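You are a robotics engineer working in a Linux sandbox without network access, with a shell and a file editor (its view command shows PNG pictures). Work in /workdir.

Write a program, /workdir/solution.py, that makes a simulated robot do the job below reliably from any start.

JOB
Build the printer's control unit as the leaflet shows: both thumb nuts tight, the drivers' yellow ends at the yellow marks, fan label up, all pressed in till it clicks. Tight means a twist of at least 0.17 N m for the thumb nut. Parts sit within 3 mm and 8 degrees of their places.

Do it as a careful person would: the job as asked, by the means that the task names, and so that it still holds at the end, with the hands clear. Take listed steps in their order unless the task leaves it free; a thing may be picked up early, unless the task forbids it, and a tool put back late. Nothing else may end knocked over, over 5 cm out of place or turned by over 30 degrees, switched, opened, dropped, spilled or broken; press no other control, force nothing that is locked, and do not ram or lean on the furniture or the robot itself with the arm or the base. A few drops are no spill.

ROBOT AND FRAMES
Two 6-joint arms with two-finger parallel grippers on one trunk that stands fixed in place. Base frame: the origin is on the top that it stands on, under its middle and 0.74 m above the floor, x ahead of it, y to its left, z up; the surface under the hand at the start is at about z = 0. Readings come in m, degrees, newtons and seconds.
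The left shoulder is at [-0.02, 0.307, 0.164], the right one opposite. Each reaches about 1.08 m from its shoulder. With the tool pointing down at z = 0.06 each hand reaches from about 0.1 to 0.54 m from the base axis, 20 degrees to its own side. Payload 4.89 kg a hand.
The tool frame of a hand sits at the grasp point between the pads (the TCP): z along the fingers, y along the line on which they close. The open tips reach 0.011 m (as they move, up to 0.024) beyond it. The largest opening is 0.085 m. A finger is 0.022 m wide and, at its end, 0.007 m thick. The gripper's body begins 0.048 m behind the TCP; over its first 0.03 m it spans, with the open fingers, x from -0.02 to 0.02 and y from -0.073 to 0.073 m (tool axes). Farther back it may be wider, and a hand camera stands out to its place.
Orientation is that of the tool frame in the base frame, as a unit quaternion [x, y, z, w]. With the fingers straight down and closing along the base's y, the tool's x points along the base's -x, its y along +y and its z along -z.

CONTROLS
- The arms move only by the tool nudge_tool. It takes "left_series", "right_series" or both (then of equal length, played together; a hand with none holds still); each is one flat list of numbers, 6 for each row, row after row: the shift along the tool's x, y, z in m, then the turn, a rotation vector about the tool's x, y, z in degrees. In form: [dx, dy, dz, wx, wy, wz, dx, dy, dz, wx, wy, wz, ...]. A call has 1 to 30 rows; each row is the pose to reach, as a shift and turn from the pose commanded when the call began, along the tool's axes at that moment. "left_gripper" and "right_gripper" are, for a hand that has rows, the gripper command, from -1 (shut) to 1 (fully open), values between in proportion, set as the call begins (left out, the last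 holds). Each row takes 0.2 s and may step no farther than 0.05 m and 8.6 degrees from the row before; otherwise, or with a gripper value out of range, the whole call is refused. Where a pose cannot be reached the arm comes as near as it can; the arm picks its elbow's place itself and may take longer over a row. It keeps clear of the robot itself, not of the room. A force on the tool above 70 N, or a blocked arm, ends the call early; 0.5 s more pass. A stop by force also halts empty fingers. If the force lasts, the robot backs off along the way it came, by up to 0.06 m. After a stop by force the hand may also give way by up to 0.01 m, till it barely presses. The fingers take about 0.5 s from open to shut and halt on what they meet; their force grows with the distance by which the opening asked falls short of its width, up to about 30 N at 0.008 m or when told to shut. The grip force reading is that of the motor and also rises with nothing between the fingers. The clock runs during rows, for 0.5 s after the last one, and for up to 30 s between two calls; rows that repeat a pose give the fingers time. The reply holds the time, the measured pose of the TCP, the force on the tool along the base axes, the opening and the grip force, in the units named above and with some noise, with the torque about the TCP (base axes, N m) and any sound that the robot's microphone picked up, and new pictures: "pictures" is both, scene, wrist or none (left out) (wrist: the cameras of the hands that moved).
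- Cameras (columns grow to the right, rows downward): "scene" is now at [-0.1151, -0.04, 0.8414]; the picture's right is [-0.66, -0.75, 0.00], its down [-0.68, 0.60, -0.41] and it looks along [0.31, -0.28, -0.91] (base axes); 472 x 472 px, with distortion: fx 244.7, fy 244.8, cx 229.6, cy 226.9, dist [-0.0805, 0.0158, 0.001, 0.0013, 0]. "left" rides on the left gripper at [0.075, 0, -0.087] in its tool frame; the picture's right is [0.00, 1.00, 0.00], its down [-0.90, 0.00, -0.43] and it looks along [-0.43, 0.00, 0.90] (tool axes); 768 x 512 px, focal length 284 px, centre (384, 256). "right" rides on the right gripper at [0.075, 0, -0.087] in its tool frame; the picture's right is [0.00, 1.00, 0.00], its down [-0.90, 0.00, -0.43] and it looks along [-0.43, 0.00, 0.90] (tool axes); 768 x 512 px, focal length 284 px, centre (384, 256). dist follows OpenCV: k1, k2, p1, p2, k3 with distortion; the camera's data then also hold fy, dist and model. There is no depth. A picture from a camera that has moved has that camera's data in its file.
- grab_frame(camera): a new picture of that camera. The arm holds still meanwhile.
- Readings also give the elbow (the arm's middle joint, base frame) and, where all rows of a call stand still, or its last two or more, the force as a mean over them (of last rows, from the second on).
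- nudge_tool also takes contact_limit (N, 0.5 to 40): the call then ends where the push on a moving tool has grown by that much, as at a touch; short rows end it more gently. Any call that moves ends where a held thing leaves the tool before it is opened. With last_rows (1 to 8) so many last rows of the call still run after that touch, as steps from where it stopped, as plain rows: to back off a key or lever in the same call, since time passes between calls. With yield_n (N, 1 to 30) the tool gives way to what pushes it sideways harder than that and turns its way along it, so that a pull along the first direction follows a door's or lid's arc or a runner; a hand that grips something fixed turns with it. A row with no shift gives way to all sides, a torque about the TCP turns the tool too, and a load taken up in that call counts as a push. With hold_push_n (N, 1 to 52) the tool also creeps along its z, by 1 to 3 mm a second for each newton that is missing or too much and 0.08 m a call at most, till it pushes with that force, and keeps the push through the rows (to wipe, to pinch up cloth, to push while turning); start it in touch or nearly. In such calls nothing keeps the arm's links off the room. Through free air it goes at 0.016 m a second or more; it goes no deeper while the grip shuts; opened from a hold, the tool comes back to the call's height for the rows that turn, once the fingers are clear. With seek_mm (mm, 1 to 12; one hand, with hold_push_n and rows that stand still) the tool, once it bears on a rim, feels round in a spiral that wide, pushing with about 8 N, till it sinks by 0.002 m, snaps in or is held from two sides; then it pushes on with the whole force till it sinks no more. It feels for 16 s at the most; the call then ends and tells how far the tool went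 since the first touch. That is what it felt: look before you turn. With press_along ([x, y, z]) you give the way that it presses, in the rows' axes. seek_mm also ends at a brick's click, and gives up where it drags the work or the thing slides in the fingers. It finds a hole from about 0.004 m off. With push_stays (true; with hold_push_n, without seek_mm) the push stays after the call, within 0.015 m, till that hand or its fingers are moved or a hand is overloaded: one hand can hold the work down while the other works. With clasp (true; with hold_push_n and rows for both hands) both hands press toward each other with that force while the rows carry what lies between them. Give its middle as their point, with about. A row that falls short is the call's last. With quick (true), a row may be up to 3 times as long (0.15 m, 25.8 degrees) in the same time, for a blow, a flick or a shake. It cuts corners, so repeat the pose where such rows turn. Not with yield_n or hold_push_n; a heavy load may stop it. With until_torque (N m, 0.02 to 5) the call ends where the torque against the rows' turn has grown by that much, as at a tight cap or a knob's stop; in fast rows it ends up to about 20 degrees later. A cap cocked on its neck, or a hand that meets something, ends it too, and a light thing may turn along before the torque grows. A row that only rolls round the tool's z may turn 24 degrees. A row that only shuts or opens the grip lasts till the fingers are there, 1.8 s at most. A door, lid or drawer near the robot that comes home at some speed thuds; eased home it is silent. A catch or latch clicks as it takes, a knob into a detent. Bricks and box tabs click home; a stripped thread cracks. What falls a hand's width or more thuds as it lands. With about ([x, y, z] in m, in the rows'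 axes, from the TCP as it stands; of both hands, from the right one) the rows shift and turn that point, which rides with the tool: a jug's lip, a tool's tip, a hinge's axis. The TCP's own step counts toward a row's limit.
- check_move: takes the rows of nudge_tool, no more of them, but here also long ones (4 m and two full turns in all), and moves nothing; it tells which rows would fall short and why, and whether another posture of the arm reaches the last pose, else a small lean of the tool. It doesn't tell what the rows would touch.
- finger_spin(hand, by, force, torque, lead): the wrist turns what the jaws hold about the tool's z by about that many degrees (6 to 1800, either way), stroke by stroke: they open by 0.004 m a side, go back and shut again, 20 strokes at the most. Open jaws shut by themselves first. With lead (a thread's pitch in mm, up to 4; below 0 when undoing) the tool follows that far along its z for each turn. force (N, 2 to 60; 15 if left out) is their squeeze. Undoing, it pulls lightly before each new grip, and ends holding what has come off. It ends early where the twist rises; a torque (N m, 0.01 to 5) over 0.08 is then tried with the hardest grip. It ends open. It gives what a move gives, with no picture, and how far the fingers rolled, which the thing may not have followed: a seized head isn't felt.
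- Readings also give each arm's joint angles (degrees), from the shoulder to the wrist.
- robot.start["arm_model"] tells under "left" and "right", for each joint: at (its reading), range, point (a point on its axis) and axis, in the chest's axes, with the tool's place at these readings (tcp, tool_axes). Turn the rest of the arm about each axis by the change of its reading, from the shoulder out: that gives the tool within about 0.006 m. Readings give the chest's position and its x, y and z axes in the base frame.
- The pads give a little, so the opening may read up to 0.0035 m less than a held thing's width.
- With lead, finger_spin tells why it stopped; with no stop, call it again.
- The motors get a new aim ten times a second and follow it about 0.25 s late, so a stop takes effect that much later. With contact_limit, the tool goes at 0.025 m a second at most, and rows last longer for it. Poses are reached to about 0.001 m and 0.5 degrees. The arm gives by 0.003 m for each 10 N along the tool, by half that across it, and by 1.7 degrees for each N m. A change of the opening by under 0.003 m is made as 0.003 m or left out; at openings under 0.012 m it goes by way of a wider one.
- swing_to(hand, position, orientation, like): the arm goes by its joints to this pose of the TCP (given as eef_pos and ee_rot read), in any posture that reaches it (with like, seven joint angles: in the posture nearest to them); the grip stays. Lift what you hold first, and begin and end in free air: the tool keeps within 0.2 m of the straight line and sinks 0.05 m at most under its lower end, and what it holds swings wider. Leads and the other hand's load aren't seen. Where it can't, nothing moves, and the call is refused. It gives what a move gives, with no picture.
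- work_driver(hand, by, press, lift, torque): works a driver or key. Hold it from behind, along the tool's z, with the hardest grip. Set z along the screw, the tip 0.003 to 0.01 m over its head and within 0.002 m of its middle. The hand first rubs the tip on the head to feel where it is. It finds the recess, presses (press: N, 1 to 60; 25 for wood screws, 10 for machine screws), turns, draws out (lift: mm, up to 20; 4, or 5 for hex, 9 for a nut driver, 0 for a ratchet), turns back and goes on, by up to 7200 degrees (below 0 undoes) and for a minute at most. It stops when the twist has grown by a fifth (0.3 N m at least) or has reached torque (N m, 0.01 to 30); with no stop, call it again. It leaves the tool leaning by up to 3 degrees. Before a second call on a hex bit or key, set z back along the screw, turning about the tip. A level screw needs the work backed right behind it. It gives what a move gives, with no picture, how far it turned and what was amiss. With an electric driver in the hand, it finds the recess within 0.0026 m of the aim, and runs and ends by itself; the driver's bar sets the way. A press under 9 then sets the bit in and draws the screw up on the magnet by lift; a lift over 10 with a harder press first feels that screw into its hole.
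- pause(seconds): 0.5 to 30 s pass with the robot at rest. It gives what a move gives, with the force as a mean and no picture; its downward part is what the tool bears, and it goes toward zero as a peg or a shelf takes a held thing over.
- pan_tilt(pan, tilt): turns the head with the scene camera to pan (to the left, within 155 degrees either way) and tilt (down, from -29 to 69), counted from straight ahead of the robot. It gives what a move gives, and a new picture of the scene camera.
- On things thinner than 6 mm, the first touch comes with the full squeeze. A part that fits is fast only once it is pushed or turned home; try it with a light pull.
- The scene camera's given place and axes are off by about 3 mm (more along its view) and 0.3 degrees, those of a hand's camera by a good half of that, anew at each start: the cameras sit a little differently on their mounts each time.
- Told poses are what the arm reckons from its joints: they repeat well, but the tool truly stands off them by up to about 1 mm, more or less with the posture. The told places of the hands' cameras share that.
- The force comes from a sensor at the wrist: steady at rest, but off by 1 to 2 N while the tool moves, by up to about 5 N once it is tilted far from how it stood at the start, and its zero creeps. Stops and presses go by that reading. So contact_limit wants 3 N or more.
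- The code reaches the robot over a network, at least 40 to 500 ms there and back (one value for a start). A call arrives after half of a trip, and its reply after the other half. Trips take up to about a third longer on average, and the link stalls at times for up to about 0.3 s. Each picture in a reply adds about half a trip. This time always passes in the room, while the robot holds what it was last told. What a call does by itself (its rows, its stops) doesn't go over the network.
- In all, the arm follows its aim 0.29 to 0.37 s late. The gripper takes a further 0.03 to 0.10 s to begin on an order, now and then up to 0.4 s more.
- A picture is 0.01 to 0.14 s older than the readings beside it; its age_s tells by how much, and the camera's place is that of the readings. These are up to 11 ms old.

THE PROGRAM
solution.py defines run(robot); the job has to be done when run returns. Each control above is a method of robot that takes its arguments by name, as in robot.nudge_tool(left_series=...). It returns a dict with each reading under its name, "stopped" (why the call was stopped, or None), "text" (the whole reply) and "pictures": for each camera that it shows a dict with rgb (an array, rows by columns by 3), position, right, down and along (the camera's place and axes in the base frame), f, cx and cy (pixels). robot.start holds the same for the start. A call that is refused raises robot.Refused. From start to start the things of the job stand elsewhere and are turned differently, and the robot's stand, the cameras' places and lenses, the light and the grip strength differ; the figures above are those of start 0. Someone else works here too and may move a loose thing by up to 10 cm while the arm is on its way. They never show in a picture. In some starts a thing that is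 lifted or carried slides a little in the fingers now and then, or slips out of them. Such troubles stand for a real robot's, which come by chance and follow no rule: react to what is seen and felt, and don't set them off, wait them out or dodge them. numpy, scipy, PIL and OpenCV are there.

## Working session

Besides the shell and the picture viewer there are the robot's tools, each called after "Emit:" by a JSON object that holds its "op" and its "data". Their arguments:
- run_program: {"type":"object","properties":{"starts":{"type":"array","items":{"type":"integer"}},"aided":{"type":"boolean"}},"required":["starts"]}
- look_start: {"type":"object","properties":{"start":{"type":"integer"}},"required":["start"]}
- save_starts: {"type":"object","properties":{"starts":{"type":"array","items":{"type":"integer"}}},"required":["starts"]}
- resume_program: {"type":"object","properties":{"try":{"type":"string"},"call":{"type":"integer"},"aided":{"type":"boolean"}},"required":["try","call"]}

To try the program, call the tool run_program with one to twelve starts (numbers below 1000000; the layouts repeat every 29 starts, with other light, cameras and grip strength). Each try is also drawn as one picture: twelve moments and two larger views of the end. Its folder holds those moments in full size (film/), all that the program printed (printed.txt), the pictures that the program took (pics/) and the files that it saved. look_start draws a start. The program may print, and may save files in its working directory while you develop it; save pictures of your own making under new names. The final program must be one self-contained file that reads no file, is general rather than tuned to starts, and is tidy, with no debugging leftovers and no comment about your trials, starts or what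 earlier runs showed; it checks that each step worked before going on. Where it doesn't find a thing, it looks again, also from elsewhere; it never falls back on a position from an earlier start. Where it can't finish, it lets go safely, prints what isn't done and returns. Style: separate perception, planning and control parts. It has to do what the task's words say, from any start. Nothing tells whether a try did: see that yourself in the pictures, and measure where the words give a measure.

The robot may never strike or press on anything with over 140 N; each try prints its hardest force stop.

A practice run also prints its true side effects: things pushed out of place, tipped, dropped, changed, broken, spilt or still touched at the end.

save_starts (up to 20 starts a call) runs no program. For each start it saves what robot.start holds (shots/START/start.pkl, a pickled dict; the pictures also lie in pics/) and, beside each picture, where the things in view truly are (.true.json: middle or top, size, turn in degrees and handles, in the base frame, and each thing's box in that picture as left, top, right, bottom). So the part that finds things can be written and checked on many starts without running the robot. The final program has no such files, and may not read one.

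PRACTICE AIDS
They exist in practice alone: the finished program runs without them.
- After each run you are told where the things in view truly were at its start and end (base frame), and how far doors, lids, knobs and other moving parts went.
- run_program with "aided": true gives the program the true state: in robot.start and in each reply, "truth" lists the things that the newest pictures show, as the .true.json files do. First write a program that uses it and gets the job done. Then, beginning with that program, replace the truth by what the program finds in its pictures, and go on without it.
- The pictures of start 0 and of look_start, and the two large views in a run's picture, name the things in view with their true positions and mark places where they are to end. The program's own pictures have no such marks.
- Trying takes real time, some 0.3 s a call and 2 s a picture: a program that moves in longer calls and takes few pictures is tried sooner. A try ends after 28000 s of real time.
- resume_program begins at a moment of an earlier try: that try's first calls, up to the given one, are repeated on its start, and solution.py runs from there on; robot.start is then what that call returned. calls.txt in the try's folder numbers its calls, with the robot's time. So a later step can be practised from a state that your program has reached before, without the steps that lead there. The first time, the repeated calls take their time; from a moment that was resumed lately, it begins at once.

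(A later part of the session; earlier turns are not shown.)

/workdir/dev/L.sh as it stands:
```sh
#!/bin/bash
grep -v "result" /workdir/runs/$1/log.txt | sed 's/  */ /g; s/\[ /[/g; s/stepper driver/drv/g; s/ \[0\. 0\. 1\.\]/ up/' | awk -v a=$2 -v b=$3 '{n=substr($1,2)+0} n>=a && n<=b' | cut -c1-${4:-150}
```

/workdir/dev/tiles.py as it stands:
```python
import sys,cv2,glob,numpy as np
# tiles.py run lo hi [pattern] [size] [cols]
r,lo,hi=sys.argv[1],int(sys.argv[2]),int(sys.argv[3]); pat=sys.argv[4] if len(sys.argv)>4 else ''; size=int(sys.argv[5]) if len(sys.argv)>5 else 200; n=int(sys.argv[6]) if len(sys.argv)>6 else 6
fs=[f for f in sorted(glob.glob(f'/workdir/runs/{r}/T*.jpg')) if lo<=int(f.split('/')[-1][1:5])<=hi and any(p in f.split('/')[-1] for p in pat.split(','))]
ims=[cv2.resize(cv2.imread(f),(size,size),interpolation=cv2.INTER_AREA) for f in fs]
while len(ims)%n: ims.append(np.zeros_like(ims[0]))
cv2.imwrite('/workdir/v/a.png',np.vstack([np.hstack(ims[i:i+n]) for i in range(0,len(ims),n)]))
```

```bash
cd /workdir; dev/L.sh 029_start283 535 645 170 | head -40; echo; dev/L.sh 029_start287 535 665 170 | head -40; python dev/tiles.py 029_start283 540 645 see,hand 240 6; cp v/a.png v/b.png;  python dev/tiles.py 029_start287 540 665 see,hand 240 6; python -c "
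import cv2,numpy as np
cv2.imwrite('v/a.png',np.vstack([cv2.imread('v/b.png'),cv2.imread('v/a.png')]))"; grep -h "inhand fan bridge" runs/029_start*/log.txt runs/028_start*/log.txt | cut -c1-100; grep -h "inhand fan \|inhand board" runs/029_start*/log.txt | awk '{print $4,$5,$6}' | sort | awk '{printf "%s %s %s; ",$1,$2,$3}' | cut -c1-1500
```

```text
[536 1564s] press [24, 36, 48] calls 1 click True moved [-0.4 0.2 -3.7] gap 0.0
[537 1565s] ===== fan bridge wall 2336 cpu 147 mem 197
[540 1572s] plan fan bridge right table lean 41 49 w 4.0 area 353 [0.346 -0.63 ] 0.8s
[543 1582s] see fan br L0.85 A0.88 B0.93 OK [0.4092 -0.7012 0.025 ] [1. 0. 0.] [1.6 -0.5 1.2] [0. 0. 0.] []
[547 1594s] picked 0.004
[548 1597s] inhand fan bridge 0.63 [-0.4 0.1 0.6] [-0. -0. 0.]
[550 1606s] let_go fan bridge foot z -2.4 F [-1.7 -0.7 3.5]
[552 1610s] plan fan bridge right final lean 20 20 w 52.0 area 270 [0.241 -0.3122] 0.4s
[554 1614s] see fan br L0.59 A0.88 B1.00 OK [0.3464 -0.6304 0.0296] up [0.5 0.2 -2.4] [0. 0. -0.5] []
[558 1625s] picked 0.0521
[559 1629s] inhand fan bridge NONE 0.24 [0. 0. 0.] [0. 0. 0.]
[559 1629s] refit chassis True 0.82 [0.3 0.2 -0. ] [0. 0. 0.] z 0.0 0.5s
[559 1629s] TROUBLE the fan bridge does not look as it should in the fingers ['carry_out', 'move_on', 'seat_part', 'insert']
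[562 1640s] inhand fan bridge 0.42 [-0.3 0.2 -0.2] [-0. 0. 0.]
[564 1649s] let_go fan bridge foot z -2.0 F [-0.7 -1.4 -0.2]
[579 1700s] refit chassis True 0.66 [0.6 0. 1.3] [0. 0. -0.1] z 0.0 1.6s
[579 1700s] survey [0.2408 -0.3621 0. ] -90 ['fuse stand'] 56s
[583 1716s] stray fan bridge None 22s
[585 1729s] examine fan br L0.24 A0.89 B0.39 NO [0.131 -0.9792 0.0659] [0. 1. 0.] [-26.4 -14.9 -0.5] [-78.3 52.9 -52.9] []
[586 1735s] examine fan br L0.12 A0.87 B0.39 NO [0.1199 -0.9953 0.0326] [0. 0. -1.] [-10.2 11.1 0.7] [0. 0. 36.7] []
[586 1735s] TROUBLE no fan bridge is in sight and within reach ['carry_out', 'move_on', 'plan']
[599 1789s] refit chassis True 0.66 [0.9 0.1 1. ] [0. 0. -0.1] z 0.0 0.7s
[599 1789s] survey [0.241 -0.362 0. ] -90 ['fan bridge', 'fuse stand'] 63s
[603 1805s] stray fan bridge None 21s
[603 1805s] plan fan bridge right final lean 20 20 w 52.0 area 270 [0.2409 -0.312 ] 0.4s
[606 1815s] see fan br L0.53 A0.85 B1.00 OK [0.3468 -0.6296 0.0295] up [-0. 0.8 0.7] [0. 0. -0.1] []
[610 1827s] picked 0.0521
[611 1830s] inhand fan bridge NONE 0.24 [0. 0. 0.] [0. 0. 0.]
[611 1830s] refit chassis True 0.83 [0.2 0.1 0. ] [0. 0. 0.] z -0.0 0.4s
[611 1830s] TROUBLE the fan bridge does not look as it should in the fingers ['carry_out', 'move_on', 'seat_part', 'insert']
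[614 1838s] inhand fan bridge NONE 0.32 [0. 0. 0.] [0. 0. 0.]
[616 1849s] let_go fan bridge foot z -2.5 F [-0.5 -1. -0.1]
[631 1900s] refit chassis True 0.67 [0.2 0.3 1. ] [0. 0. 0.1] z 0.0 0.7s
[631 1900s] survey [0.241 -0.3619 0. ] -90 ['fan bridge', 'fuse stand'] 59s
[635 1918s] stray fan bridge None 22s
[635 1918s] plan fan bridge right final lean 20 20 w 52.0 area 270 [0.2408 -0.3119] 1.0s
[638 1928s] see fan br L0.59 A0.88 B1.00 OK [0.3459 -0.6305 0.0297] up [0.4 1. 0.9] [0. 0. 0.1] []
[642 1939s] picked 0.0521
[643 1944s] inhand fan bridge NONE 0.23 [0. 0. 0.] [0. 0. 0.]
[643 1944s] refit chassis True 0.82 [-0.1 -0. 0. ] [0. 0. 0.1] z 0.0 0.5s

[535 1616s] ===== fan bridge wall 2465 cpu 134 mem 143
[538 1622s] plan fan bridge right table lean 41 49 w 4.0 area 353 [0.434 -0.598] 2.8s
[543 1636s] see fan br L0.73 A0.89 B0.99 OK [0.6013 -0.7102 0.0255] [1. 0. 0.] [1.3 -0.6 0.9] [0.2 0. 0. ] []
[547 1648s] picked 0.004
[548 1652s] inhand fan bridge 0.6 [-0.9 -0.4 0.2] [0. -0. 0.]
[550 1664s] let_go fan bridge foot z -1.9 F [0. -2.7 1.3]
[552 1668s] plan fan bridge right final lean 20 20 w 52.0 area 270 [0.2737 -0.3106] 0.7s
[554 1672s] see fan br L0.61 A0.89 B0.99 OK [0.4337 -0.5981 0.0305] up [-0.2 0.2 -1.5] [0. 0. 0.] []
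[558 1684s] picked 0.052
[559 1687s] inhand fan bridge NONE 0.18 [0. 0. 0.] [0. 0. 0.]
[559 1687s] refit chassis True 0.75 [-0.5 -0.2 0. ] [0. 0. 0.3] z 0.0 1.1s
[559 1687s] TROUBLE the fan bridge does not look as it should in the fingers ['carry_out', 'move_on', 'seat_part', 'insert']
[562 1696s] inhand fan bridge 0.4 [-0.2 -0.2 -0.1] [0. 0. -0.]
[564 1706s] let_go fan bridge foot z -1.4 F [-1. -2.2 2. ]
[579 1761s] refit chassis True 0.63 [0. 0.7 0.1] [0. 0. -0.] z 0.0 1.6s
[579 1761s] survey [0.2743 -0.361 0. ] -89 ['fan bridge', 'fuse stand'] 72s
[583 1776s] stray fan bridge None 19s
[583 1776s] plan fan bridge right final lean 20 20 w 52.0 area 270 [0.2737 -0.311 ] 0.4s
[587 1789s] see fan br L0.59 A0.88 B0.99 OK [0.4341 -0.6019 0.0302] up [-0. -1. -1.] [0. 0. 0.1] []
[591 1802s] picked 0.052
[592 1805s] inhand fan bridge NONE 0.21 [0. 0. 0.] [0. 0. 0.]
[592 1805s] refit chassis True 0.76 [0.1 -0.1 0. ] [0. 0. 0.1] z 0.0 0.5s
[592 1805s] TROUBLE the fan bridge does not look as it should in the fingers ['carry_out', 'move_on', 'seat_part', 'insert']
[595 1813s] inhand fan bridge NONE 0.37 [0. 0. 0.] [0. 0. 0.]
[597 1825s] let_go fan bridge foot z -1.8 F [-1.1 -2. 0.2]
[612 1878s] refit chassis True 0.65 [-0.4 0.6 0.4] [0. 0. 0.] z 0.0 0.7s
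[612 1878s] survey [0.2741 -0.3611 0. ] -89 ['fan bridge', 'fuse stand'] 63s
[616 1896s] stray fan bridge None 21s
[616 1896s] plan fan bridge right final lean 20 20 w 52.0 area 270 [0.2736 -0.3111] 0.5s
[619 1904s] refused row 5 of 28
[620 1910s] see fan br L0.57 A0.89 B0.99 OK [0.4303 -0.6018 0.0303] up [0.7 0.5 -1.2] [0. 0. 0.1] []
[624 1922s] picked 0.052
[626 1928s] inhand fan bridge NONE 0.21 [0. 0. 0.] [0. 0. 0.]
[626 1928s] refit chassis True 0.76 [-0.7 0.5 0. ] [0. 0. 0.2] z 0.0 0.5s
[626 1928s] TROUBLE the fan bridge does not look as it should in the fingers ['carry_out', 'move_on', 'seat_part', 'insert']
[630 1941s] inhand fan bridge NONE 0.34 [0. 0. 0.] [0. 0. 0.]
[632 1953s] let_go fan bridge foot z -1.8 F [1. -1.1 2. ]
[647 2005s] refit chassis True 0.64 [-0.5 1.1 -0.6] [0. 0. 0.1] z 0.0 0.4s
[647 2005s] survey [0.2743 -0.3607 0. ] -89 ['fan bridge', 'fuse stand'] 58s
[651 2020s] stray fan bridge None 18s
[629 1817s] inhand fan bridge  0.54 [-0.3  0.  -0.2] [-0.  0. -0.]
[642 1856s] inhand fan bridge  0.45 [-0.1 -0.3 -0.2] [-0.  0. -0.]
[643 1862s] inhand fan bridge  0.46 [-0.1 -0.3 -0.2] [-0.  0. -0.]
[788 2165s] inhand fan bridge  0.6 [-0.9 -0.3  0.4] [-0. -0. -0.]
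[801 2204s] inhand fan bridge  0.45 [-0.  -0.   4.7] [-0.  0. -0.]
[802 2210s] inhand fan bridge  0.47 [0. 0. 0.] [ 0.  0. -0.]
[587 2004s] inhand fan bridge  0.59 [-0.6 -0.   0.4] [-0.  0. -0.]
[626 1738s] inhand fan bridge  0.76 [0.6 0.3 0.1] [0. 0. 0.]
[639 1778s] inhand fan bridge  0.52 [-0.6  0.6  0.3] [0. 0. 0.]
[653 1818s] inhand fan bridge  0.51 [ 0.3 -0.3 -0.2] [ 0.  0. -0.]
[654 1826s] inhand fan bridge  0.46 [ 0.2 -0.3 -0.2] [-0. -0. -0.]
[569 1717s] inhand fan bridge  0.63 [-0.5 -0.   0.6] [ 0. -0. -0.]
[582 1757s] inhand fan bridge  0.43 [0.  0.1 5.5] [ 0. -0.  0.]
[583 1764s] inhand fan bridge  0.48 [ 0.1 -0.  -0. ] [0. 0. 0.]
[548 1597s] inhand fan bridge  0.63 [-0.4  0.1  0.6] [-0. -0.  0.]
[559 1629s] inhand fan bridge NONE 0.24 [0. 0. 0.] [0. 0. 0.]
[562 1640s] inhand fan bridge  0.42 [-0.3  0.2 -0.2] [-0.  0.  0.]
[611 1830s] inhand fan bridge NONE 0.24 [0. 0. 0.] [0. 0. 0.]
[614 1838s] inhand fan bridge NONE 0.32 [0. 0. 0.] [0. 0. 0.]
[643 1944s] inhand fan bridge NONE 0.23 [0. 0. 0.] [0. 0. 0.]
[646 1953s] inhand fan bridge  0.41 [-0.3  0.2 -0.2] [-0. -0. -0.]
[641 1778s] inhand fan bridge  0.46 [ 0.1  0.  -0.1] [-0. -0.  0.]
[642 1784s] inhand fan bridge  0.48 [ 0.1  0.  -0.1] [-0. -0. -0.]
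[571 1663s] inhand fan bridge  0.52 [-0.9 -0.2  0.2] [ 0. -0. -0.]
[583 1698s] inhand fan bridge  0.48 [ 0.2  0.1 -0. ] [ 0.  0. -0.]
[584 1705s] inhand fan bridge  0.48 [ 0.2  0.1 -0. ] [0. 0. 0.]
[506 1520s] inhand fan bridge NONE -0.0 [0. 0. 0.] [0. 0. 0.]
[510 1532s] inhand fan bridge  0.66 [ 0.1 -0.   0.6] [-0.   1.8  0. ]
[539 1627s] inhand fan bridge NONE 0.0 [0. 0. 0.] [0. 0. 0.]
[543 1640s] inhand fan bridge  0.61 [-2.3  0.2  0.6] [ 0.  -2.5  0. ]
[573 1744s] inhand fan bridge  0.51 [-2.1  0.2 -3.6] [-0.   1.5  0. ]
[577 1753s] inhand fan bridge NONE 0.23 [0. 0. 0.] [0. 0. 0.]
[606 1844s] inhand fan bridge  0.68 [-0.6  0.3 -0.3] [0. 0. 0.]
[618 1878s] inhand fan bridge  0.44 [ 0.2  0.2 -0.3] [ 0. -0. -0.]
[619 1885s] inhand fan bridge  0.43 [ 0.3  0.2 -0.3] [-0. -0.  0.]
[548 1652s] inhand fan bridge  0.6 [-0.9 -0.4  0.2] [ 0. -0.  0.]
[559 1687s] inhand fan bridge NONE 0.18 [0. 0. 0.] [0. 0. 0.]
[562 1696s] inhand fan bridge  0.4 [-0.2 -0.2 -0.1] [ 0.  0. -0.]
[592 1805s] inhand fan bridge NONE 0.21 [0. 0. 0.] [0. 0. 0.]
[595 1813s] inhand fan bridge NONE 0.37 [0. 0. 0.] [0. 0. 0.]
[626 1928s] inhand fan bridge NONE 0.21 [0. 0. 0.] [0. 0. 0.]
[630 1941s] inhand fan bridge NONE 0.34 [0. 0. 0.] [0. 0. 0.]
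[661 2052s] inhand fan bridge NONE 0.25 [0. 0. 0.] [0. 0. 0.]
[665 2064s] inhand fan bridge NONE 0.34 [0. 0. 0.] [0. 0. 0.]
[592 1716s] inhand fan bridge  0.59 [-0.5  0.2  0.3] [-0.  0.  0.]
[631 1870s] inhand fan bridge  0.61 [-1.1 -0.4  1.9] [0.  2.4 0. ]
[642 1903s] inhand fan bridge  0.67 [-0.7  0.   0.2] [-0.  0. -0.]
[654 1936s] inhand fan bridge  0.48 [ 0.  -0.1 -0.4] [-0.  0.  0.]
[655 1943s] inhand fan bridge  0.47 [ 0.1 -0.1 -0.4] [ 0. -0. -0.]
[548 1612s] inhand fan bridge  0.57 [-0.9 -0.2  0.5] [-0. -0. -0.]
[562 1656s] inhand fan bridge  0.51 [-0.2 -0.   0. ] [ 0.  0. -0.]
[563 1663s] inhand fan bridge  0.46 [-0.3 -0.  -0. ] [ 0. -0.  0.]
[721 1960s] inhand fan bridge  0.6 [-0.6  0.3  0.2] [ 0. -0.  0.]
[734 1997s] inhand fan bridge  0.47 [-0.3  0.1 -0.3] [-0.  0. -0.]
[735 2004s] inhand fan bridge  0.48 [-0.3  0.2 -0.4] [-0.  0. -0.]
[610 1897s] inhand fan bridge  0.56 [-0.7  0.1  0.3] [-0. -0.  0.]
[624 1944s] inhand fan bridge  0.41 [ 0.  -0.1  0.4] [-0. -0.  0.]
[625 1950s] inhand fan bridge  0.42 [ 0.1 -0.1  0.3] [-0. -0.  0.]
[583 1960s] inhand fan bridge  0.74 [-0.3 -0.   0.6] [0. 0. 0.]
[594 1994s] inhand fan bridge  0.52 [-0.5 -0.2  1.2] [ 0.  0. -0.]
[607 2040s] inhand fan bridge  0.49 [-0.1 -0.1  0.2] [-0. -0. -0.]
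[608 2046s] inhand fan bridge  0.49 [-0.  -0.   0.1] [0. 0. 0.]
[633 1978s] inhand fan bridge  0.55 [-0.4 -0.   0.1] [-0.  0.  0.]
[644 2015s] inhand fan bridge  0.45 [ 0.2 -0.  -0.3] [-0. -0.  0.]
[645 2021s] inhand fan bridge  0.47 [ 0.2 -0.  -0.2] [ 0. -0.  0.]
[639 1805s] inhand fan bridge  0.64 [-0.7 -0.1  0.6] [-0.  0. -0.]
[650 1834s] inhand fan bridge  0.45 [-0.1 -0.3  0.2] [-0.  0.  0.]
[651 1840s] inhand fan bridge  0.45 [ 0.1 -0.3  0.2] [ 0. -0. -0.]
[601 1781s] inhand fan bridge  0.44 [ 0.2  0.1 -0.2] [0. 0. 0.]
[602 1787s] inhand fan bridge  0.46 [ 0.2  0.1 -0.2] [0. 0. 0.]
[629 1796s] inhand fan bridge  0.52 [-0.9  0.4  0. ] [ 0.  -1.2  0. ]
[643 1835s] inhand fan bridge  0.23 [-0.7 -0.1  2.8] [ 0.  0. -0.]
[644 1842s] inhand fan bridge  0.43 [-0.6  0.   1.4] [0. 0. 0.]
[714 2064s] inhand fan bridge  0.61 [-2.3  0.8  1.7] [ 0.  -2.9 -0. ]
[728 2105s] inhand fan bridge  0.46 [ 0.1 -0.2  0.2] [-0. -0. -0.]
[729 2110s] inhand fan bridge  0.47 [ 0.2 -0.2  0.2] [-0. -0. -0.]
board 0.54 [; board 0.56 [-0.3; board 0.57 [; board 0.57 [-0.2; board 0.59 [-0.2; board 0.6 [-0.3; board 0.62 [; board 0.62 [0.1; board 0.63 [0.1; board 0.64 [; board 0.64 [; board 0.65 [; board 0.67 [0.3; board 0.67 [0.3; board 0.7 [-0.3; board 0.71 [-0.2; board 0.73 [-0.2; board 0.73 [-0.2; board 0.74 [; board 0.76 [; board 0.76 [; board 0.76 [; board 0.77 [-0.3; board 0.77 [-0.7; fan 0.43 [; fan 0.57 [-0.2; fan 0.59 [-0.1; fan 0.59 [0.; fan 0.6 [0.3; fan 0.61 [-0.1; fan 0.62 [; fan 0.62 [-0.; fan 0.62 [-0.2; fan 0.62 [-0.2; fan 0.62 [0.1; fan 0.63 [0.4; fan 0.64 [0.1; fan 0.64 [0.1; fan 0.64 [1.; fan 0.65 [; fan 0.65 [-0.; fan 0.65 [-0.3; fan 0.65 [0.1; fan 0.65 [0.1; fan 0.66 [-0.1; fan 0.66 [-0.1; fan 0.66 [-0.2; fan 0.67 [-0.; fan 0.67 [0.; fan 0.68 [1.; fan 0.69 [-0.8; fan 0.7 [-0.2;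 fan NONE 0.27; fan bridge 0.4; fan bridge 0.41; fan bridge 0.42; fan bridge 0.43; fan bridge 0.43; fan bridge 0.44; fan bridge 0.45; fan bridge 0.45; fan bridge 0.46; fan bridge 0.46; fan bridge 0.46; fan bridge 0.46; fan bridge 0.47; fan bridge 0.47; fan bridge 0.48; fan bridge 0.48; fan bridge 0.48; fan bridge 0.48; fan bridge 0.48; fan bridge 0.51; fan bridge 0.51; fan bridge 0.51; fan bridge 0.52; fan bridge 0.52; fan bridge 0.54; fan bridge 0.57; fan bridge 0.59; fan bridge 0.59; fan bridge 0.6; fan bridge 0.6; fan bridge 0.61; fan bridge 0.61; fan bridge 0.63; fan bridge 0.63; fan bridge 0.66; fan bridge 0.67; fan bridge 0.68; fan bridge 0.76; fan bridge NONE; fan bridge NONE; fan br
```

View /workdir/v/a.png

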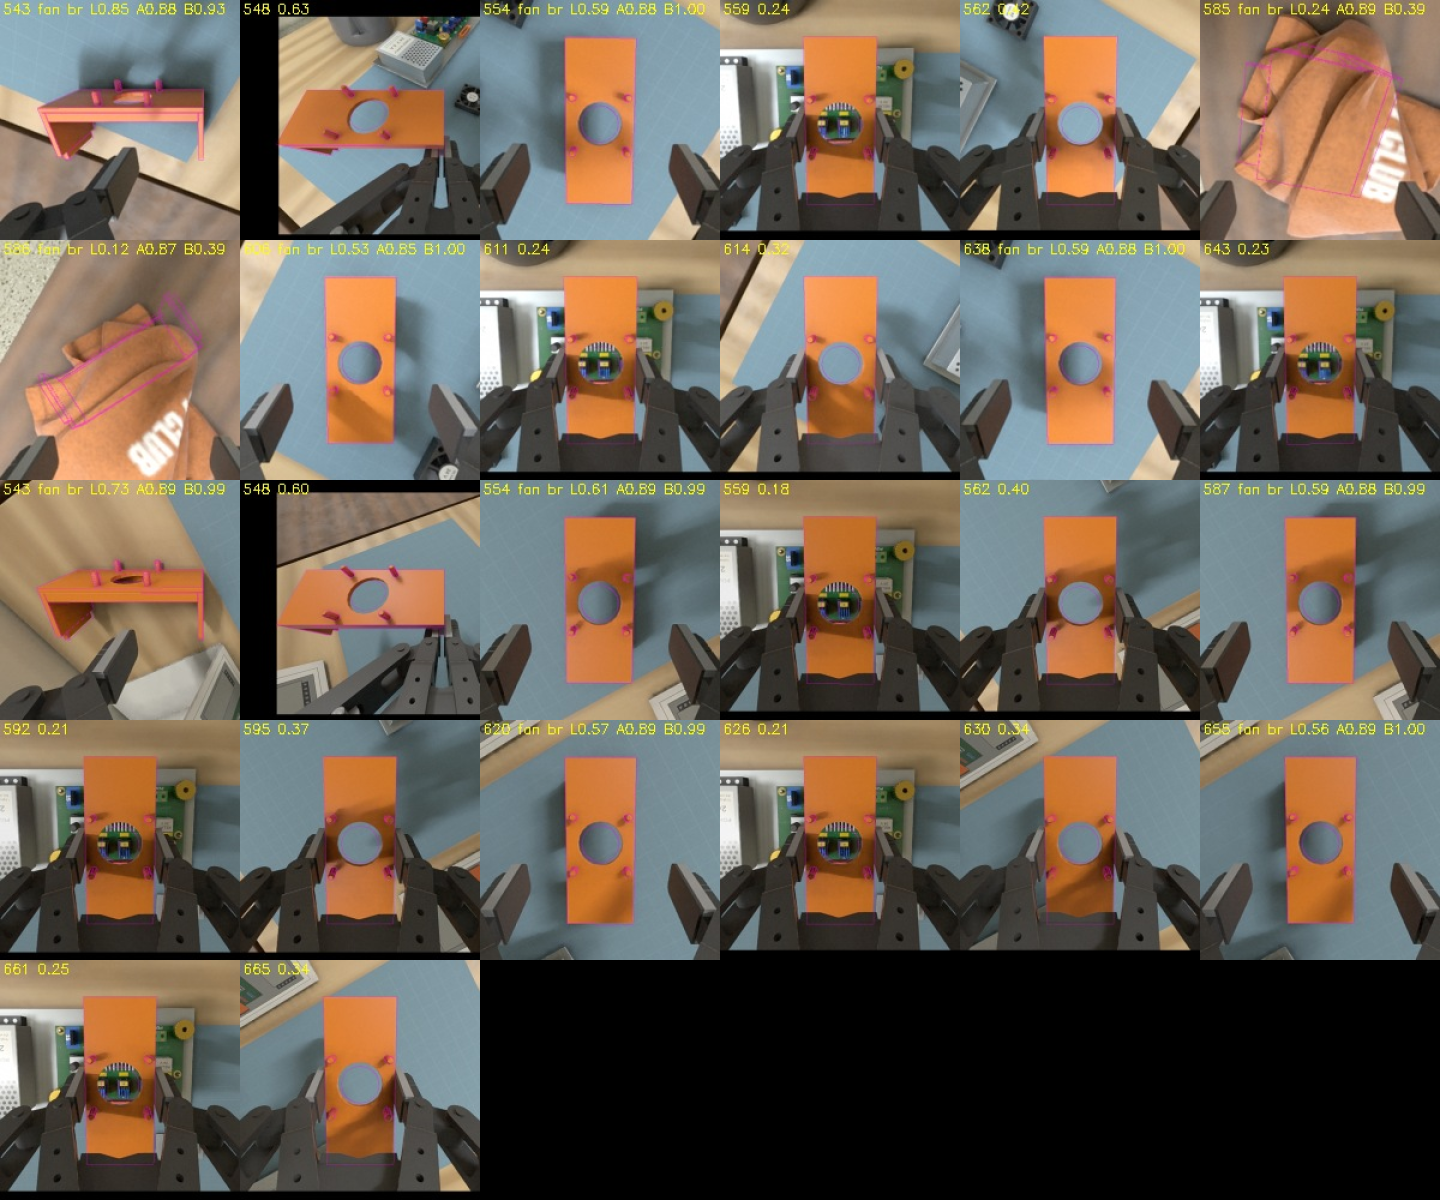

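```bash
cd /workdir; cat dev/rp.py | head -40; sed -n '/def match/,/^$/p' src/34_colour.py; grep -n "inhand.*NONE" runs/02[5-9]_start*/log.txt | grep -v "fan bridge" | cut -c1-90 | head -30; dev/L.sh 029_start280 495 682 190 | grep -v "examine.*NO" | head -70
```

```text
# replay of the pictures of a run
exec(open('/workdir/dev/lib.py').read())
KINDS['fuse stand']=STAND
def metas(run):
    out=[]
    with open(f'/workdir/runs/{run}/meta.pkl','rb') as f:
        while True:
            try: out.append(pickle.load(f))
            except EOFError: break
    hand={m['n']:m['hand'] for m in out if m['tag']=='pic'}; pm={m['n']:m for m in out if m['tag']=='pic'}
    files=sorted((f[:-5] for f in glob.glob(f'/workdir/runs/{run}/pics/*.json') if not f.split('/')[-1].startswith('000')),key=lambda f:int(f.split('/')[-1].split('_')[0])); base={}; i=0
    for m in out:
        if m['tag']=='pic' and m['n'] not in base:
            j=i
            while j<len(files) and np.linalg.norm(np.array(json.load(open(files[j]+'.json'))['position'])-m['eye'][:3,3])>0.009: j+=1
            if j<len(files): base[m['n']]=files[j]; i=j+1
    for m in out: m['run']=run; m['hand']=hand.get(m['n']); m['file']=base.get(m['n'])
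    out=[m for m in out if m['file']]
    if int(run[:3])<=18:
        mount={}
        for h in ('left','right'):
            m=next(m for m in out if m['tag']=='pic' and m['hand']==h); p=pic(m); mount[h]=HandCamera(p,m['tool'],m['gap']).mount
        for m in out: m['eye']=pm[m['n']]['tool']@mount[m['hand']]; m['gap']=pm[m['n']]['gap']
    else:
        for m in out: m['gap']=pm[m['n']]['gap']
    return out
class _B: pass
def pic(m):
    base=m['file']
    d=json.load(open(base+'.json')); rgb=cv2.imread(base+'.png')[...,::-1].copy()
    p=Picture(rgb,m['eye'],d['f'],np.array((d['cx'],d['cy']))-0.5,cv2.imdecode(np.frombuffer(m['usable'],np.uint8),0)>0)
    p.balance=_B(); p.balance.cast=m['cast']; return p
def sheet(ims,n,name='a'):
    ims=list(ims)
    while len(ims)%n: ims.append(np.zeros_like(ims[0]))
    cv2.imwrite(f'/workdir/v/{name}.png',np.vstack([np.hstack(ims[i:i+n]) for i in range(0,len(ims),n)])[...,::-1])
def rel(a,b):
    d=inverse(a)@b; return f'{np.round(d[:3,3]*1e3,1)} {np.round(Rotation.from_matrix(d[:3,:3]).as_rotvec(degrees=True),1)}'
RUNS=lambda n: sorted(os.path.basename(r) for r in glob.glob(f'/workdir/runs/{n}_start*'))
    def match(self, shape, frame):
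        """How well a shape's colours agree with the picture, and how much of the table round it
        is bare; both up to 1."""
        picture = self.picture
        rim = int(9 * MM * picture.focal / distance(picture.eye, frame)) + 3
        left, top, right, bottom = window = picture.window(shape, frame, rim)
        if min(right - left, bottom - top) < 8:
            return 0.0, 0.0
        cut = np.s_[top:bottom, left:right]
        shades, usable, colours = picture.draw(shape, frame, window)[0], picture.usable[cut], self.colours[cut]
        values = [self.evidence(material)[colours[(shape.materials == material)[shades] & usable]]
                  for material in set(shape.materials) & set(MATERIAL_COLOURS)]
        weight = sum(np.sqrt(len(value)) for value in values)
        agreement = sum(value.sum() / np.sqrt(max(len(value), 1)) for value in values) / (2 * weight + 10)
        around = (cv2.dilate(shades, disc(rim)) > 0) & (cv2.dilate(shades, disc(2)) == 0) & usable
        shown = min(1.3 * np.sum(usable & (shades > 0)) / (np.sum(shades > 0) + 1), 1)
        return shown * agreement, shown * np.sum(self.table[colours[around]] > ANY_COLOUR) / (around.sum() + 1)

runs/025_start174/log.txt:170:[268 1104s] inhand relay NONE -0.04 [0. 0. 0.] [0. 0. 0.]
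runs/025_start174/log.txt:247:[410 1550s] inhand red fuse NONE 0.34 [0. 0. 0.] [0. 0. 0.]
runs/025_start178/log.txt:20:[34 116s] inhand thumb nut NONE 0.29 [0. 0. 0.] [0. 0. 0.]
runs/025_start178/log.txt:22:[35 119s] inhand thumb nut NONE 0.38 [0. 0. 0.] [0. 0. 0.]
runs/025_start178/log.txt:370:[700 2309s] inhand red fuse NONE 0.56 [0. 0. 0.] [0. 0. 0.]
runs/025_start178/log.txt:468:[890 2809s] inhand blue fuse NONE 0.72 [0. 0. 0.] [0. 0. 0.]
runs/025_start183/log.txt:183:[289 1104s] inhand relay NONE 0.2 [0. 0. 0.] [0. 0. 0.]
runs/025_start189/log.txt:404:[885 2709s] inhand red fuse NONE 0.03 [0. 0. 0.] [0. 0. 0.]
runs/025_start193/log.txt:129:[195 865s] inhand driver NONE 0.3 [0. 0. 0.] [0. 0. 0.]
runs/025_start193/log.txt:243:[411 1354s] inhand terminal block NONE 0.16 [0. 0. 0.] [0. 0
runs/025_start193/log.txt:302:[550 1701s] inhand red fuse NONE 0.59 [0. 0. 0.] [0. 0. 0.]
runs/025_start196/log.txt:180:[286 973s] inhand relay NONE 0.21 [0. 0. 0.] [0. 0. 0.]
runs/026_start196/log.txt:36:[81 251s] inhand thumb nut NONE 0.09 [0. 0. 0.] [0. 0. 0.]
runs/027_start203/log.txt:23:[62 198s] inhand radio NONE 0.14 [0. 0. 0.] [0. 0. 0.]
runs/027_start204/log.txt:20:[73 282s] inhand board NONE 0.07 [0. 0. 0.] [0. 0. 0.]
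runs/027_start204/log.txt:22:[74 288s] inhand board NONE 0.07 [0. 0. 0.] [0. 0. 0.]
runs/027_start205/log.txt:10:[23 114s] inhand board NONE 0.31 [0. 0. 0.] [0. 0. 0.]
runs/027_start207/log.txt:11:[26 110s] inhand board NONE 0.25 [0. 0. 0.] [0. 0. 0.]
runs/027_start208/log.txt:23:[55 198s] inhand driver NONE 0.17 [0. 0. 0.] [0. 0. 0.]
runs/027_start208/log.txt:48:[138 384s] inhand radio NONE 0.1 [0. 0. 0.] [0. 0. 0.]
runs/027_start208/log.txt:50:[142 391s] inhand radio NONE 0.1 [0. 0. 0.] [0. 0. 0.]
runs/027_start208/log.txt:52:[146 398s] inhand radio NONE 0.22 [0. 0. 0.] [0. 0. 0.]
runs/027_start209/log.txt:26:[63 228s] inhand fan NONE 0.07 [0. 0. 0.] [0. 0. 0.]
runs/027_start209/log.txt:74:[207 566s] inhand red fuse NONE 0.64 [0. 0. 0.] [0. 0. 0.]
runs/027_start210/log.txt:7:[23 99s] inhand board NONE 0.21 [0. 0. 0.] [0. 0. 0.]
runs/027_start211/log.txt:45:[121 422s] inhand terminal block NONE 0.24 [0. 0. 0.] [0. 0. 
runs/027_start213/log.txt:36:[82 304s] inhand driver NONE 0.63 [0. 0. 0.] [0. 0. 0.]
runs/027_start213/log.txt:41:[103 358s] inhand driver NONE 0.31 [0. 0. 0.] [0. 0. 0.]
runs/027_start213/log.txt:55:[149 488s] inhand radio NONE 0.3 [0. 0. 0.] [0. 0. 0.]
runs/027_start214/log.txt:7:[22 98s] inhand board NONE 0.23 [0. 0. 0.] [0. 0. 0.]
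[495 1689s] picked 0.0132
[496 1692s] inhand terminal block 0.59 [-0. 0. 0.] [0. -0. -0.]
[496 1692s] refit chassis True 0.64 [-0. -0.5 -0. ] [0. 0. 0.1] z 0.0 1.7s
[497 1695s] inhand terminal block 0.59 [0.1 0. 0.1] [0. -0. -0.]
[497 1695s] refit chassis True 0.65 [-0.1 0.4 0. ] [0. 0. 0.] z 0.0 1.8s
[499 1701s] feed terminal block True short 0.0 calls 1 [-0.3 -0.4 1.5] [-0.1 0.1 -0.2] tool [0.6 0.4 -0. ]
[501 1704s] press [16, 26, 36, 44] calls 1 click True moved [-0.1 0.3 -1.2] gap 0.0129
[501 1704s] let_go terminal block foot z 16.8 F [1.7 0.3 0.9]
[503 1707s] ===== red fuse wall 2599 cpu 161 mem 160
[508 1722s] examine red fu L0.65 A0.77 B0.98 OK [0.174 -0.3406 0.0025] [1. 0. 0.] [0. 0.4 -0.6] [0.2 0. 0. ] [('blade fuse', [-0.0, -0.4, 0.5], 90)]
[508 1722s] plan red fuse left table ROUGH lean 50 50 w 24.5 area 28 [0.2649 -0.3124] 1.2s
[509 1722s] refused row 9 of 28
[509 1722s] BARRED left 0.014 [0.1732 -0.3235 0.0234] lean 50
[509 1722s] plan red fuse right table ROUGH lean 50 50 w 24.5 area 28 [0.2649 -0.3124] 0.6s
[511 1730s] refused row 8 of 28
[511 1730s] BARRED right 0.014 [0.1732 -0.3235 0.0234] lean 50
[511 1730s] plan red fuse left table ROUGH lean 50 50 w 25.1 area 27 [0.2684 -0.2951] 5.2s
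[514 1741s] see red fu L0.70 A0.62 B0.99 OK [0.1736 -0.3407 0.0025] [1. 0. 0.] [0. -0.5 0.1] [-0.8 0. -0. ] [('blade fuse', [0.4, -0.3, 0.5], 90)]
[517 1750s] TROUBLE the red fuse is not in the fingers as it should be ['carry_out', 'move_on', 'pick', 'check']
[533 1801s] refit chassis True 0.66 [0.6 0.7 0.8] [0. 0. 0.1] z 0.0 0.9s
[533 1801s] survey [0.2544 -0.5855 0. ] -92 ['fuse stand'] 61s
[534 1806s] examine red fu L0.85 A0.74 B1.00 OK [0.1227 -0.323 0.0025] [1. 0. 0.] [0. -1.2 -0.7] [0.5 0. 0. ] [('blade fuse', [-0.7, -0.0, 0.5], 90)]
[534 1806s] plan red fuse left table ROUGH lean 50 50 w 25.0 area 28 [0.2527 -0.2907] 0.6s
[538 1818s] see red fu L0.85 A0.68 B1.00 OK [0.1221 -0.323 0.0025] [1. 0. 0.] [0. 0.5 -0.2] [-0.2 0. -0. ] [('blade fuse', [-0.1, 0.0, 0.5], 90)]
[541 1825s] TROUBLE the red fuse is not in the fingers as it should be ['carry_out', 'move_on', 'pick', 'check']
[556 1875s] refit chassis True 0.65 [0.9 0.8 0.6] [0. 0. -0.1] z 0.0 0.6s
[556 1875s] survey [0.2544 -0.5853 0. ] -92 ['fuse stand'] 58s
[558 1881s] TROUBLE no red fuse is in sight and within reach ['carry_out', 'move_on', 'plan']
[574 1941s] refit chassis True 0.65 [1.2 -0. -1.4] [0. 0. 0.] z 0.0 0.5s
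[574 1941s] survey [0.2543 -0.5854 0. ] -92 ['fuse stand'] 75s
[578 1966s] examine fan br L0.68 A0.84 B0.86 OK [0.5023 -0.8441 0.0254] [1. 0. 0.] [1. 3.2 11.9] [0.2 0. 0. ] [('fan bridge', [0.7, -0.9, 0.6], 90)]
[580 1981s] see fan br L0.77 A0.93 B0.89 OK [0.5024 -0.8441 0.0252] [1. 0. 0.] [-0.2 -0.1 0.1] [-0.1 0. -0. ] [('fan bridge', [0.6, -0.9, 0.8], 90)]
[584 1994s] picked 0.004
[587 2004s] inhand fan bridge 0.59 [-0.6 -0. 0.4] [-0. 0. -0.]
[589 2012s] let_go fan bridge foot z -1.8 F [0.1 -1.8 3.9]
[591 2017s] TROUBLE no red fuse is in sight and within reach ['carry_out', 'move_on', 'plan']
[595 2022s] ===== blue fuse wall 3023 cpu 227 mem 143
[598 2031s] examine blue f L0.68 A0.72 B1.00 OK [0.1281 -0.5099 0.0025] [1. 0. 0.] [0. 0.1 -0.8] [0.3 0. 0. ] [('blade fuse', [-0.1, -0.1, 0.5], 90)]
[598 2031s] plan blue fuse right table ROUGH lean 50 50 w 21.6 area 25 [0.2638 -0.313 ] 0.5s
[599 2031s] refused row 16 of 28
[600 2035s] see blue f L0.57 A0.66 B1.00 OK [0.1281 -0.5102 0.0025] [1. 0. 0.] [0. -0.2 -0.3] [0.1 0. 0. ] [('blade fuse', [-0.1, 0.2, 0.5], 90)]
[604 2043s] picked 0.0188
[605 2044s] TROUBLE the right arm did not get there (None) ['set_down', 'carry', 'travel', 'cross', 'fly', 'follow']
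[606 2044s] refused row 0 of 1
[609 2050s] inhand blue fuse NONE 0.34 [0. 0. 0.] [0. 0. 0.]
[611 2056s] let_go blue fuse foot z -0.2 F [1.7 1. 0.9]
[629 2112s] refit chassis True 0.65 [0.6 0.4 0.1] [0. 0. 0.1] z 0.0 0.4s
[629 2112s] survey [0.2543 -0.5854 0. ] -92 ['fan bridge', 'fuse stand'] 56s
[631 2119s] stray blue fuse None 10s
[632 2123s] examine blue f L0.84 A0.73 B1.00 OK [0.0985 -0.6524 0.0025] [1. 0. 0.] [0. -0.6 -0.9] [-0.1 0. -0. ] [('blade fuse', [0.5, 0.4, 0.5], 90)]
[632 2123s] plan blue fuse right table lean 20 20 w 18.8 area 37 [0.1105 -0.738 ] 0.2s
[634 2127s] see blue f L0.85 A0.69 B1.00 OK [0.0986 -0.6525 0.0025] [1. 0. 0.] [0. -0.1 -0.1] [-0.6 0. -0. ] [('blade fuse', [0.4, 0.5, 0.5], 90)]
[638 2135s] picked 0.0188
[639 2138s] inhand blue fuse 0.85 [-0.2 0. -0.1] [-0. 0. 0.]
[641 2144s] let_go blue fuse foot z -0.0 F [1.6 0.6 0.3]
[643 2147s] plan blue fuse right final lean 48 42 w 18.8 area 25 [0.3531 -0.3891] 0.2s
[646 2153s] refit fuse stand True 0.79 [-0.1 -0.4 0. ] [0. 0. -0.3] z 0.0 0.6s
[647 2157s] see blue f L0.90 A0.55 B1.00 OK [0.1007 -0.7383 0.0025] [1. 0. 0.] [0. -0.3 0.2] [0.1 0. 0. ] [('blade fuse', [0.3, 0.3, 0.5], 90)]
[651 2166s] picked 0.0188
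[652 2171s] inhand blue fuse 0.83 [-0. 0. 0.] [0. -0. 0.]
[652 2171s] refit fuse stand True 0.79 [0.2 0.2 -0. ] [0. 0. 0.3] z 0.0 0.5s
[653 2174s] inhand blue fuse 0.75 [-0.1 0. 0. ] [-0. -0. 0.]
[653 2174s] refit fuse stand False 0.51 [0. 0. 0.] [0. 0. 0.] z 0.0 0.6s
[655 2180s] feed blue fuse True short 0.0 calls 1 [-0.2 -0. -0. ] [0. 0.3 -0.1] tool [0.2 -0. 0. ]
[655 2180s] let_go blue fuse foot z 5.2 F [-0.4 0.5 1. ]
[657 2183s] plan blue fuse right final lean 20 20 w 5.0 area 86 [0.2199 -0.5963] 0.3s
[660 2189s] see blue f L0.89 A0.35 B0.70 OK [0.3532 -0.3896 0.0147] up [-0.6 0.1 0. ] [0. 0. -0.6] [('blade fuse', [-0.2, 0.6, -0.7], 0)]
[664 2197s] picked 0.0053
[665 2200s] inhand blue fuse 0.76 [-0.3 -0. -0.1] [-0. -0. -0.]
[665 2200s] refit chassis True 0.63 [0.2 -0.2 0. ] [0. 0. -0.1] z 0.0 0.5s
```

```bash
cd /workdir; dev/L.sh 029_start286 495 610 170 | head -40;  dev/L.sh 029_start269 580 625 170 | head; python dev/tiles.py 029_start280 505 682 see,hand,stray 200 7
```

```text
[496 1492s] ===== fan bridge wall 2303 cpu 133 mem 150
[499 1500s] plan fan bridge right table lean 41 49 w 4.0 area 353 [0.13 -0.642] 0.9s
[501 1504s] see fan br L0.76 A0.94 B0.97 OK [0.1933 -0.7125 0.0253] [1. 0. 0.] [1. -0. -0.4] [0.1 0. 0. ] [('fan bridge', [1.7, -0.5, 0.7], 90)]
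[505 1516s] picked 0.0038
[506 1520s] inhand fan bridge NONE -0.0 [0. 0. 0.] [0. 0. 0.]
[507 1527s] TROUBLE the right hand met something ['carry_out', 'move_on', 'set_down', 'reach', 'creep']
[510 1532s] inhand fan bridge 0.66 [0.1 -0. 0.6] [-0. 1.8 0. ]
[512 1544s] let_go fan bridge foot z -0.3 F [-0.7 2.1 1.1]
[530 1596s] refit chassis True 0.67 [0.3 0.1 1.1] [0. 0. -0.] z 0.0 0.6s
[530 1596s] survey [0.3196 -0.542 0. ] -89 ['fan bridge', 'fuse stand'] 61s
[532 1606s] stray fan bridge None 15s
[532 1606s] plan fan bridge right table lean 41 49 w 4.0 area 353 [0.13 -0.65] 2.2s
[534 1612s] see fan br L0.73 A0.95 B0.98 OK [0.125 -0.7277 0.0254] [1. 0. 0.] [-0.5 0.3 -0.4] [0. 0. 0.] [('fan bridge', [1.0, -0.3, 0.6], 90)]
[538 1624s] picked 0.0038
[539 1627s] inhand fan bridge NONE 0.0 [0. 0. 0.] [0. 0. 0.]
[540 1635s] TROUBLE the right hand met something ['carry_out', 'move_on', 'set_down', 'reach', 'creep']
[543 1640s] inhand fan bridge 0.61 [-2.3 0.2 0.6] [0. -2.5 0. ]
[545 1652s] let_go fan bridge foot z -0.1 F [-0.2 1.2 0.7]
[563 1704s] refit chassis True 0.67 [0.2 -0.3 -0.6] [0. 0. 0.] z 0.0 1.7s
[563 1704s] survey [0.3194 -0.5421 0. ] -89 ['fuse stand'] 62s
[565 1714s] stray fan bridge None 15s
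[566 1720s] examine fan br L0.58 A0.86 B0.88 OK [0.1055 -0.7315 0.0254] [1. 0. 0.] [-29.4 0.9 30.3] [-0.6 90. 0.6] [('fan bridge', [0.5, 0.5, 0.6], 90)]
[566 1720s] plan fan bridge right table lean 41 49 w 4.0 area 353 [0.13 -0.65] 1.7s
[568 1729s] see fan br L0.84 A0.94 B0.88 OK [0.1052 -0.7316 0.0252] [1. 0. 0.] [-0.2 -0. -0.3] [-0.1 0. -0. ] [('fan bridge', [0.8, 0.6, 0.8], 90)]
[572 1740s] picked 0.0038
[573 1744s] inhand fan bridge 0.51 [-2.1 0.2 -3.6] [-0. 1.5 0. ]
[574 1748s] TROUBLE the right hand met something ['carry_out', 'move_on', 'set_down', 'reach', 'creep']
[577 1753s] inhand fan bridge NONE 0.23 [0. 0. 0.] [0. 0. 0.]
[579 1763s] let_go fan bridge foot z -0.5 F [-0.1 1.3 0.9]
[597 1815s] refit chassis True 0.68 [0. -0.7 0.1] [0. 0. 0.1] z 0.0 0.5s
[597 1815s] survey [0.3196 -0.5419 0. ] -88 ['fan bridge', 'fuse stand'] 58s
[599 1824s] stray fan bridge None 13s
[599 1824s] plan fan bridge right table lean 41 49 w 4.0 area 353 [0.13 -0.654] 0.6s
[601 1829s] see fan br L0.84 A0.94 B0.92 OK [0.084 -0.7353 0.0248] [1. 0. 0.] [-0.6 0.1 -0.2] [-0. -0. -0.] [('fan bridge', [1.0, 0.3, 1.2], 90)]
[605 1840s] picked 0.0038
[606 1844s] inhand fan bridge 0.68 [-0.6 0.3 -0.3] [0. 0. 0.]
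[608 1851s] let_go fan bridge foot z -0.2 F [2.5 -4.2 5.3]
[610 1855s] plan fan bridge right final lean 0 0 w 52.0 area 264 [0.3183 -0.4919] 0.5s
[581 1660s] ===== fan bridge wall 2451 cpu 168 mem 162
[584 1665s] plan fan bridge right table lean 41 49 w 4.0 area 353 [0.47 -0.382] 1.5s
[588 1679s] see fan br L0.85 A0.70 B0.93 OK [0.5117 -0.4471 0.0252] [1. 0. 0.] [0.1 -0.5 1. ] [0.1 -0. 0. ] []
[588 1679s] TROUBLE no way for the right arm ['move_on', 'pick', 'travel', 'cross']
[604 1732s] refit chassis True 0.65 [-0.9 -0.2 0.2] [0. 0. -0.3] z -0.0 1.6s
[604 1732s] survey [0.3127 -0.145 -0. ] -91 ['fan bridge', 'fuse stand'] 62s
[604 1732s] plan fan bridge right table lean 41 49 w 4.0 area 353 [0.47 -0.382] 2.9s
[606 1738s] see fan br L0.84 A0.69 B0.93 OK [0.5115 -0.4467 0.0253] [1. 0. 0.] [-0.3 -0.9 1. ] [0.1 0. 0. ] [('fan bridge', [0.5, -0.3, 0.7], 90)]
[606 1738s] TROUBLE no way for the right arm ['move_on', 'pick', 'travel', 'cross']
[622 1792s] refit chassis True 0.65 [-1.1 -0.4 -0.4] [0. 0. -0.4] z 0.0 1.4s
```

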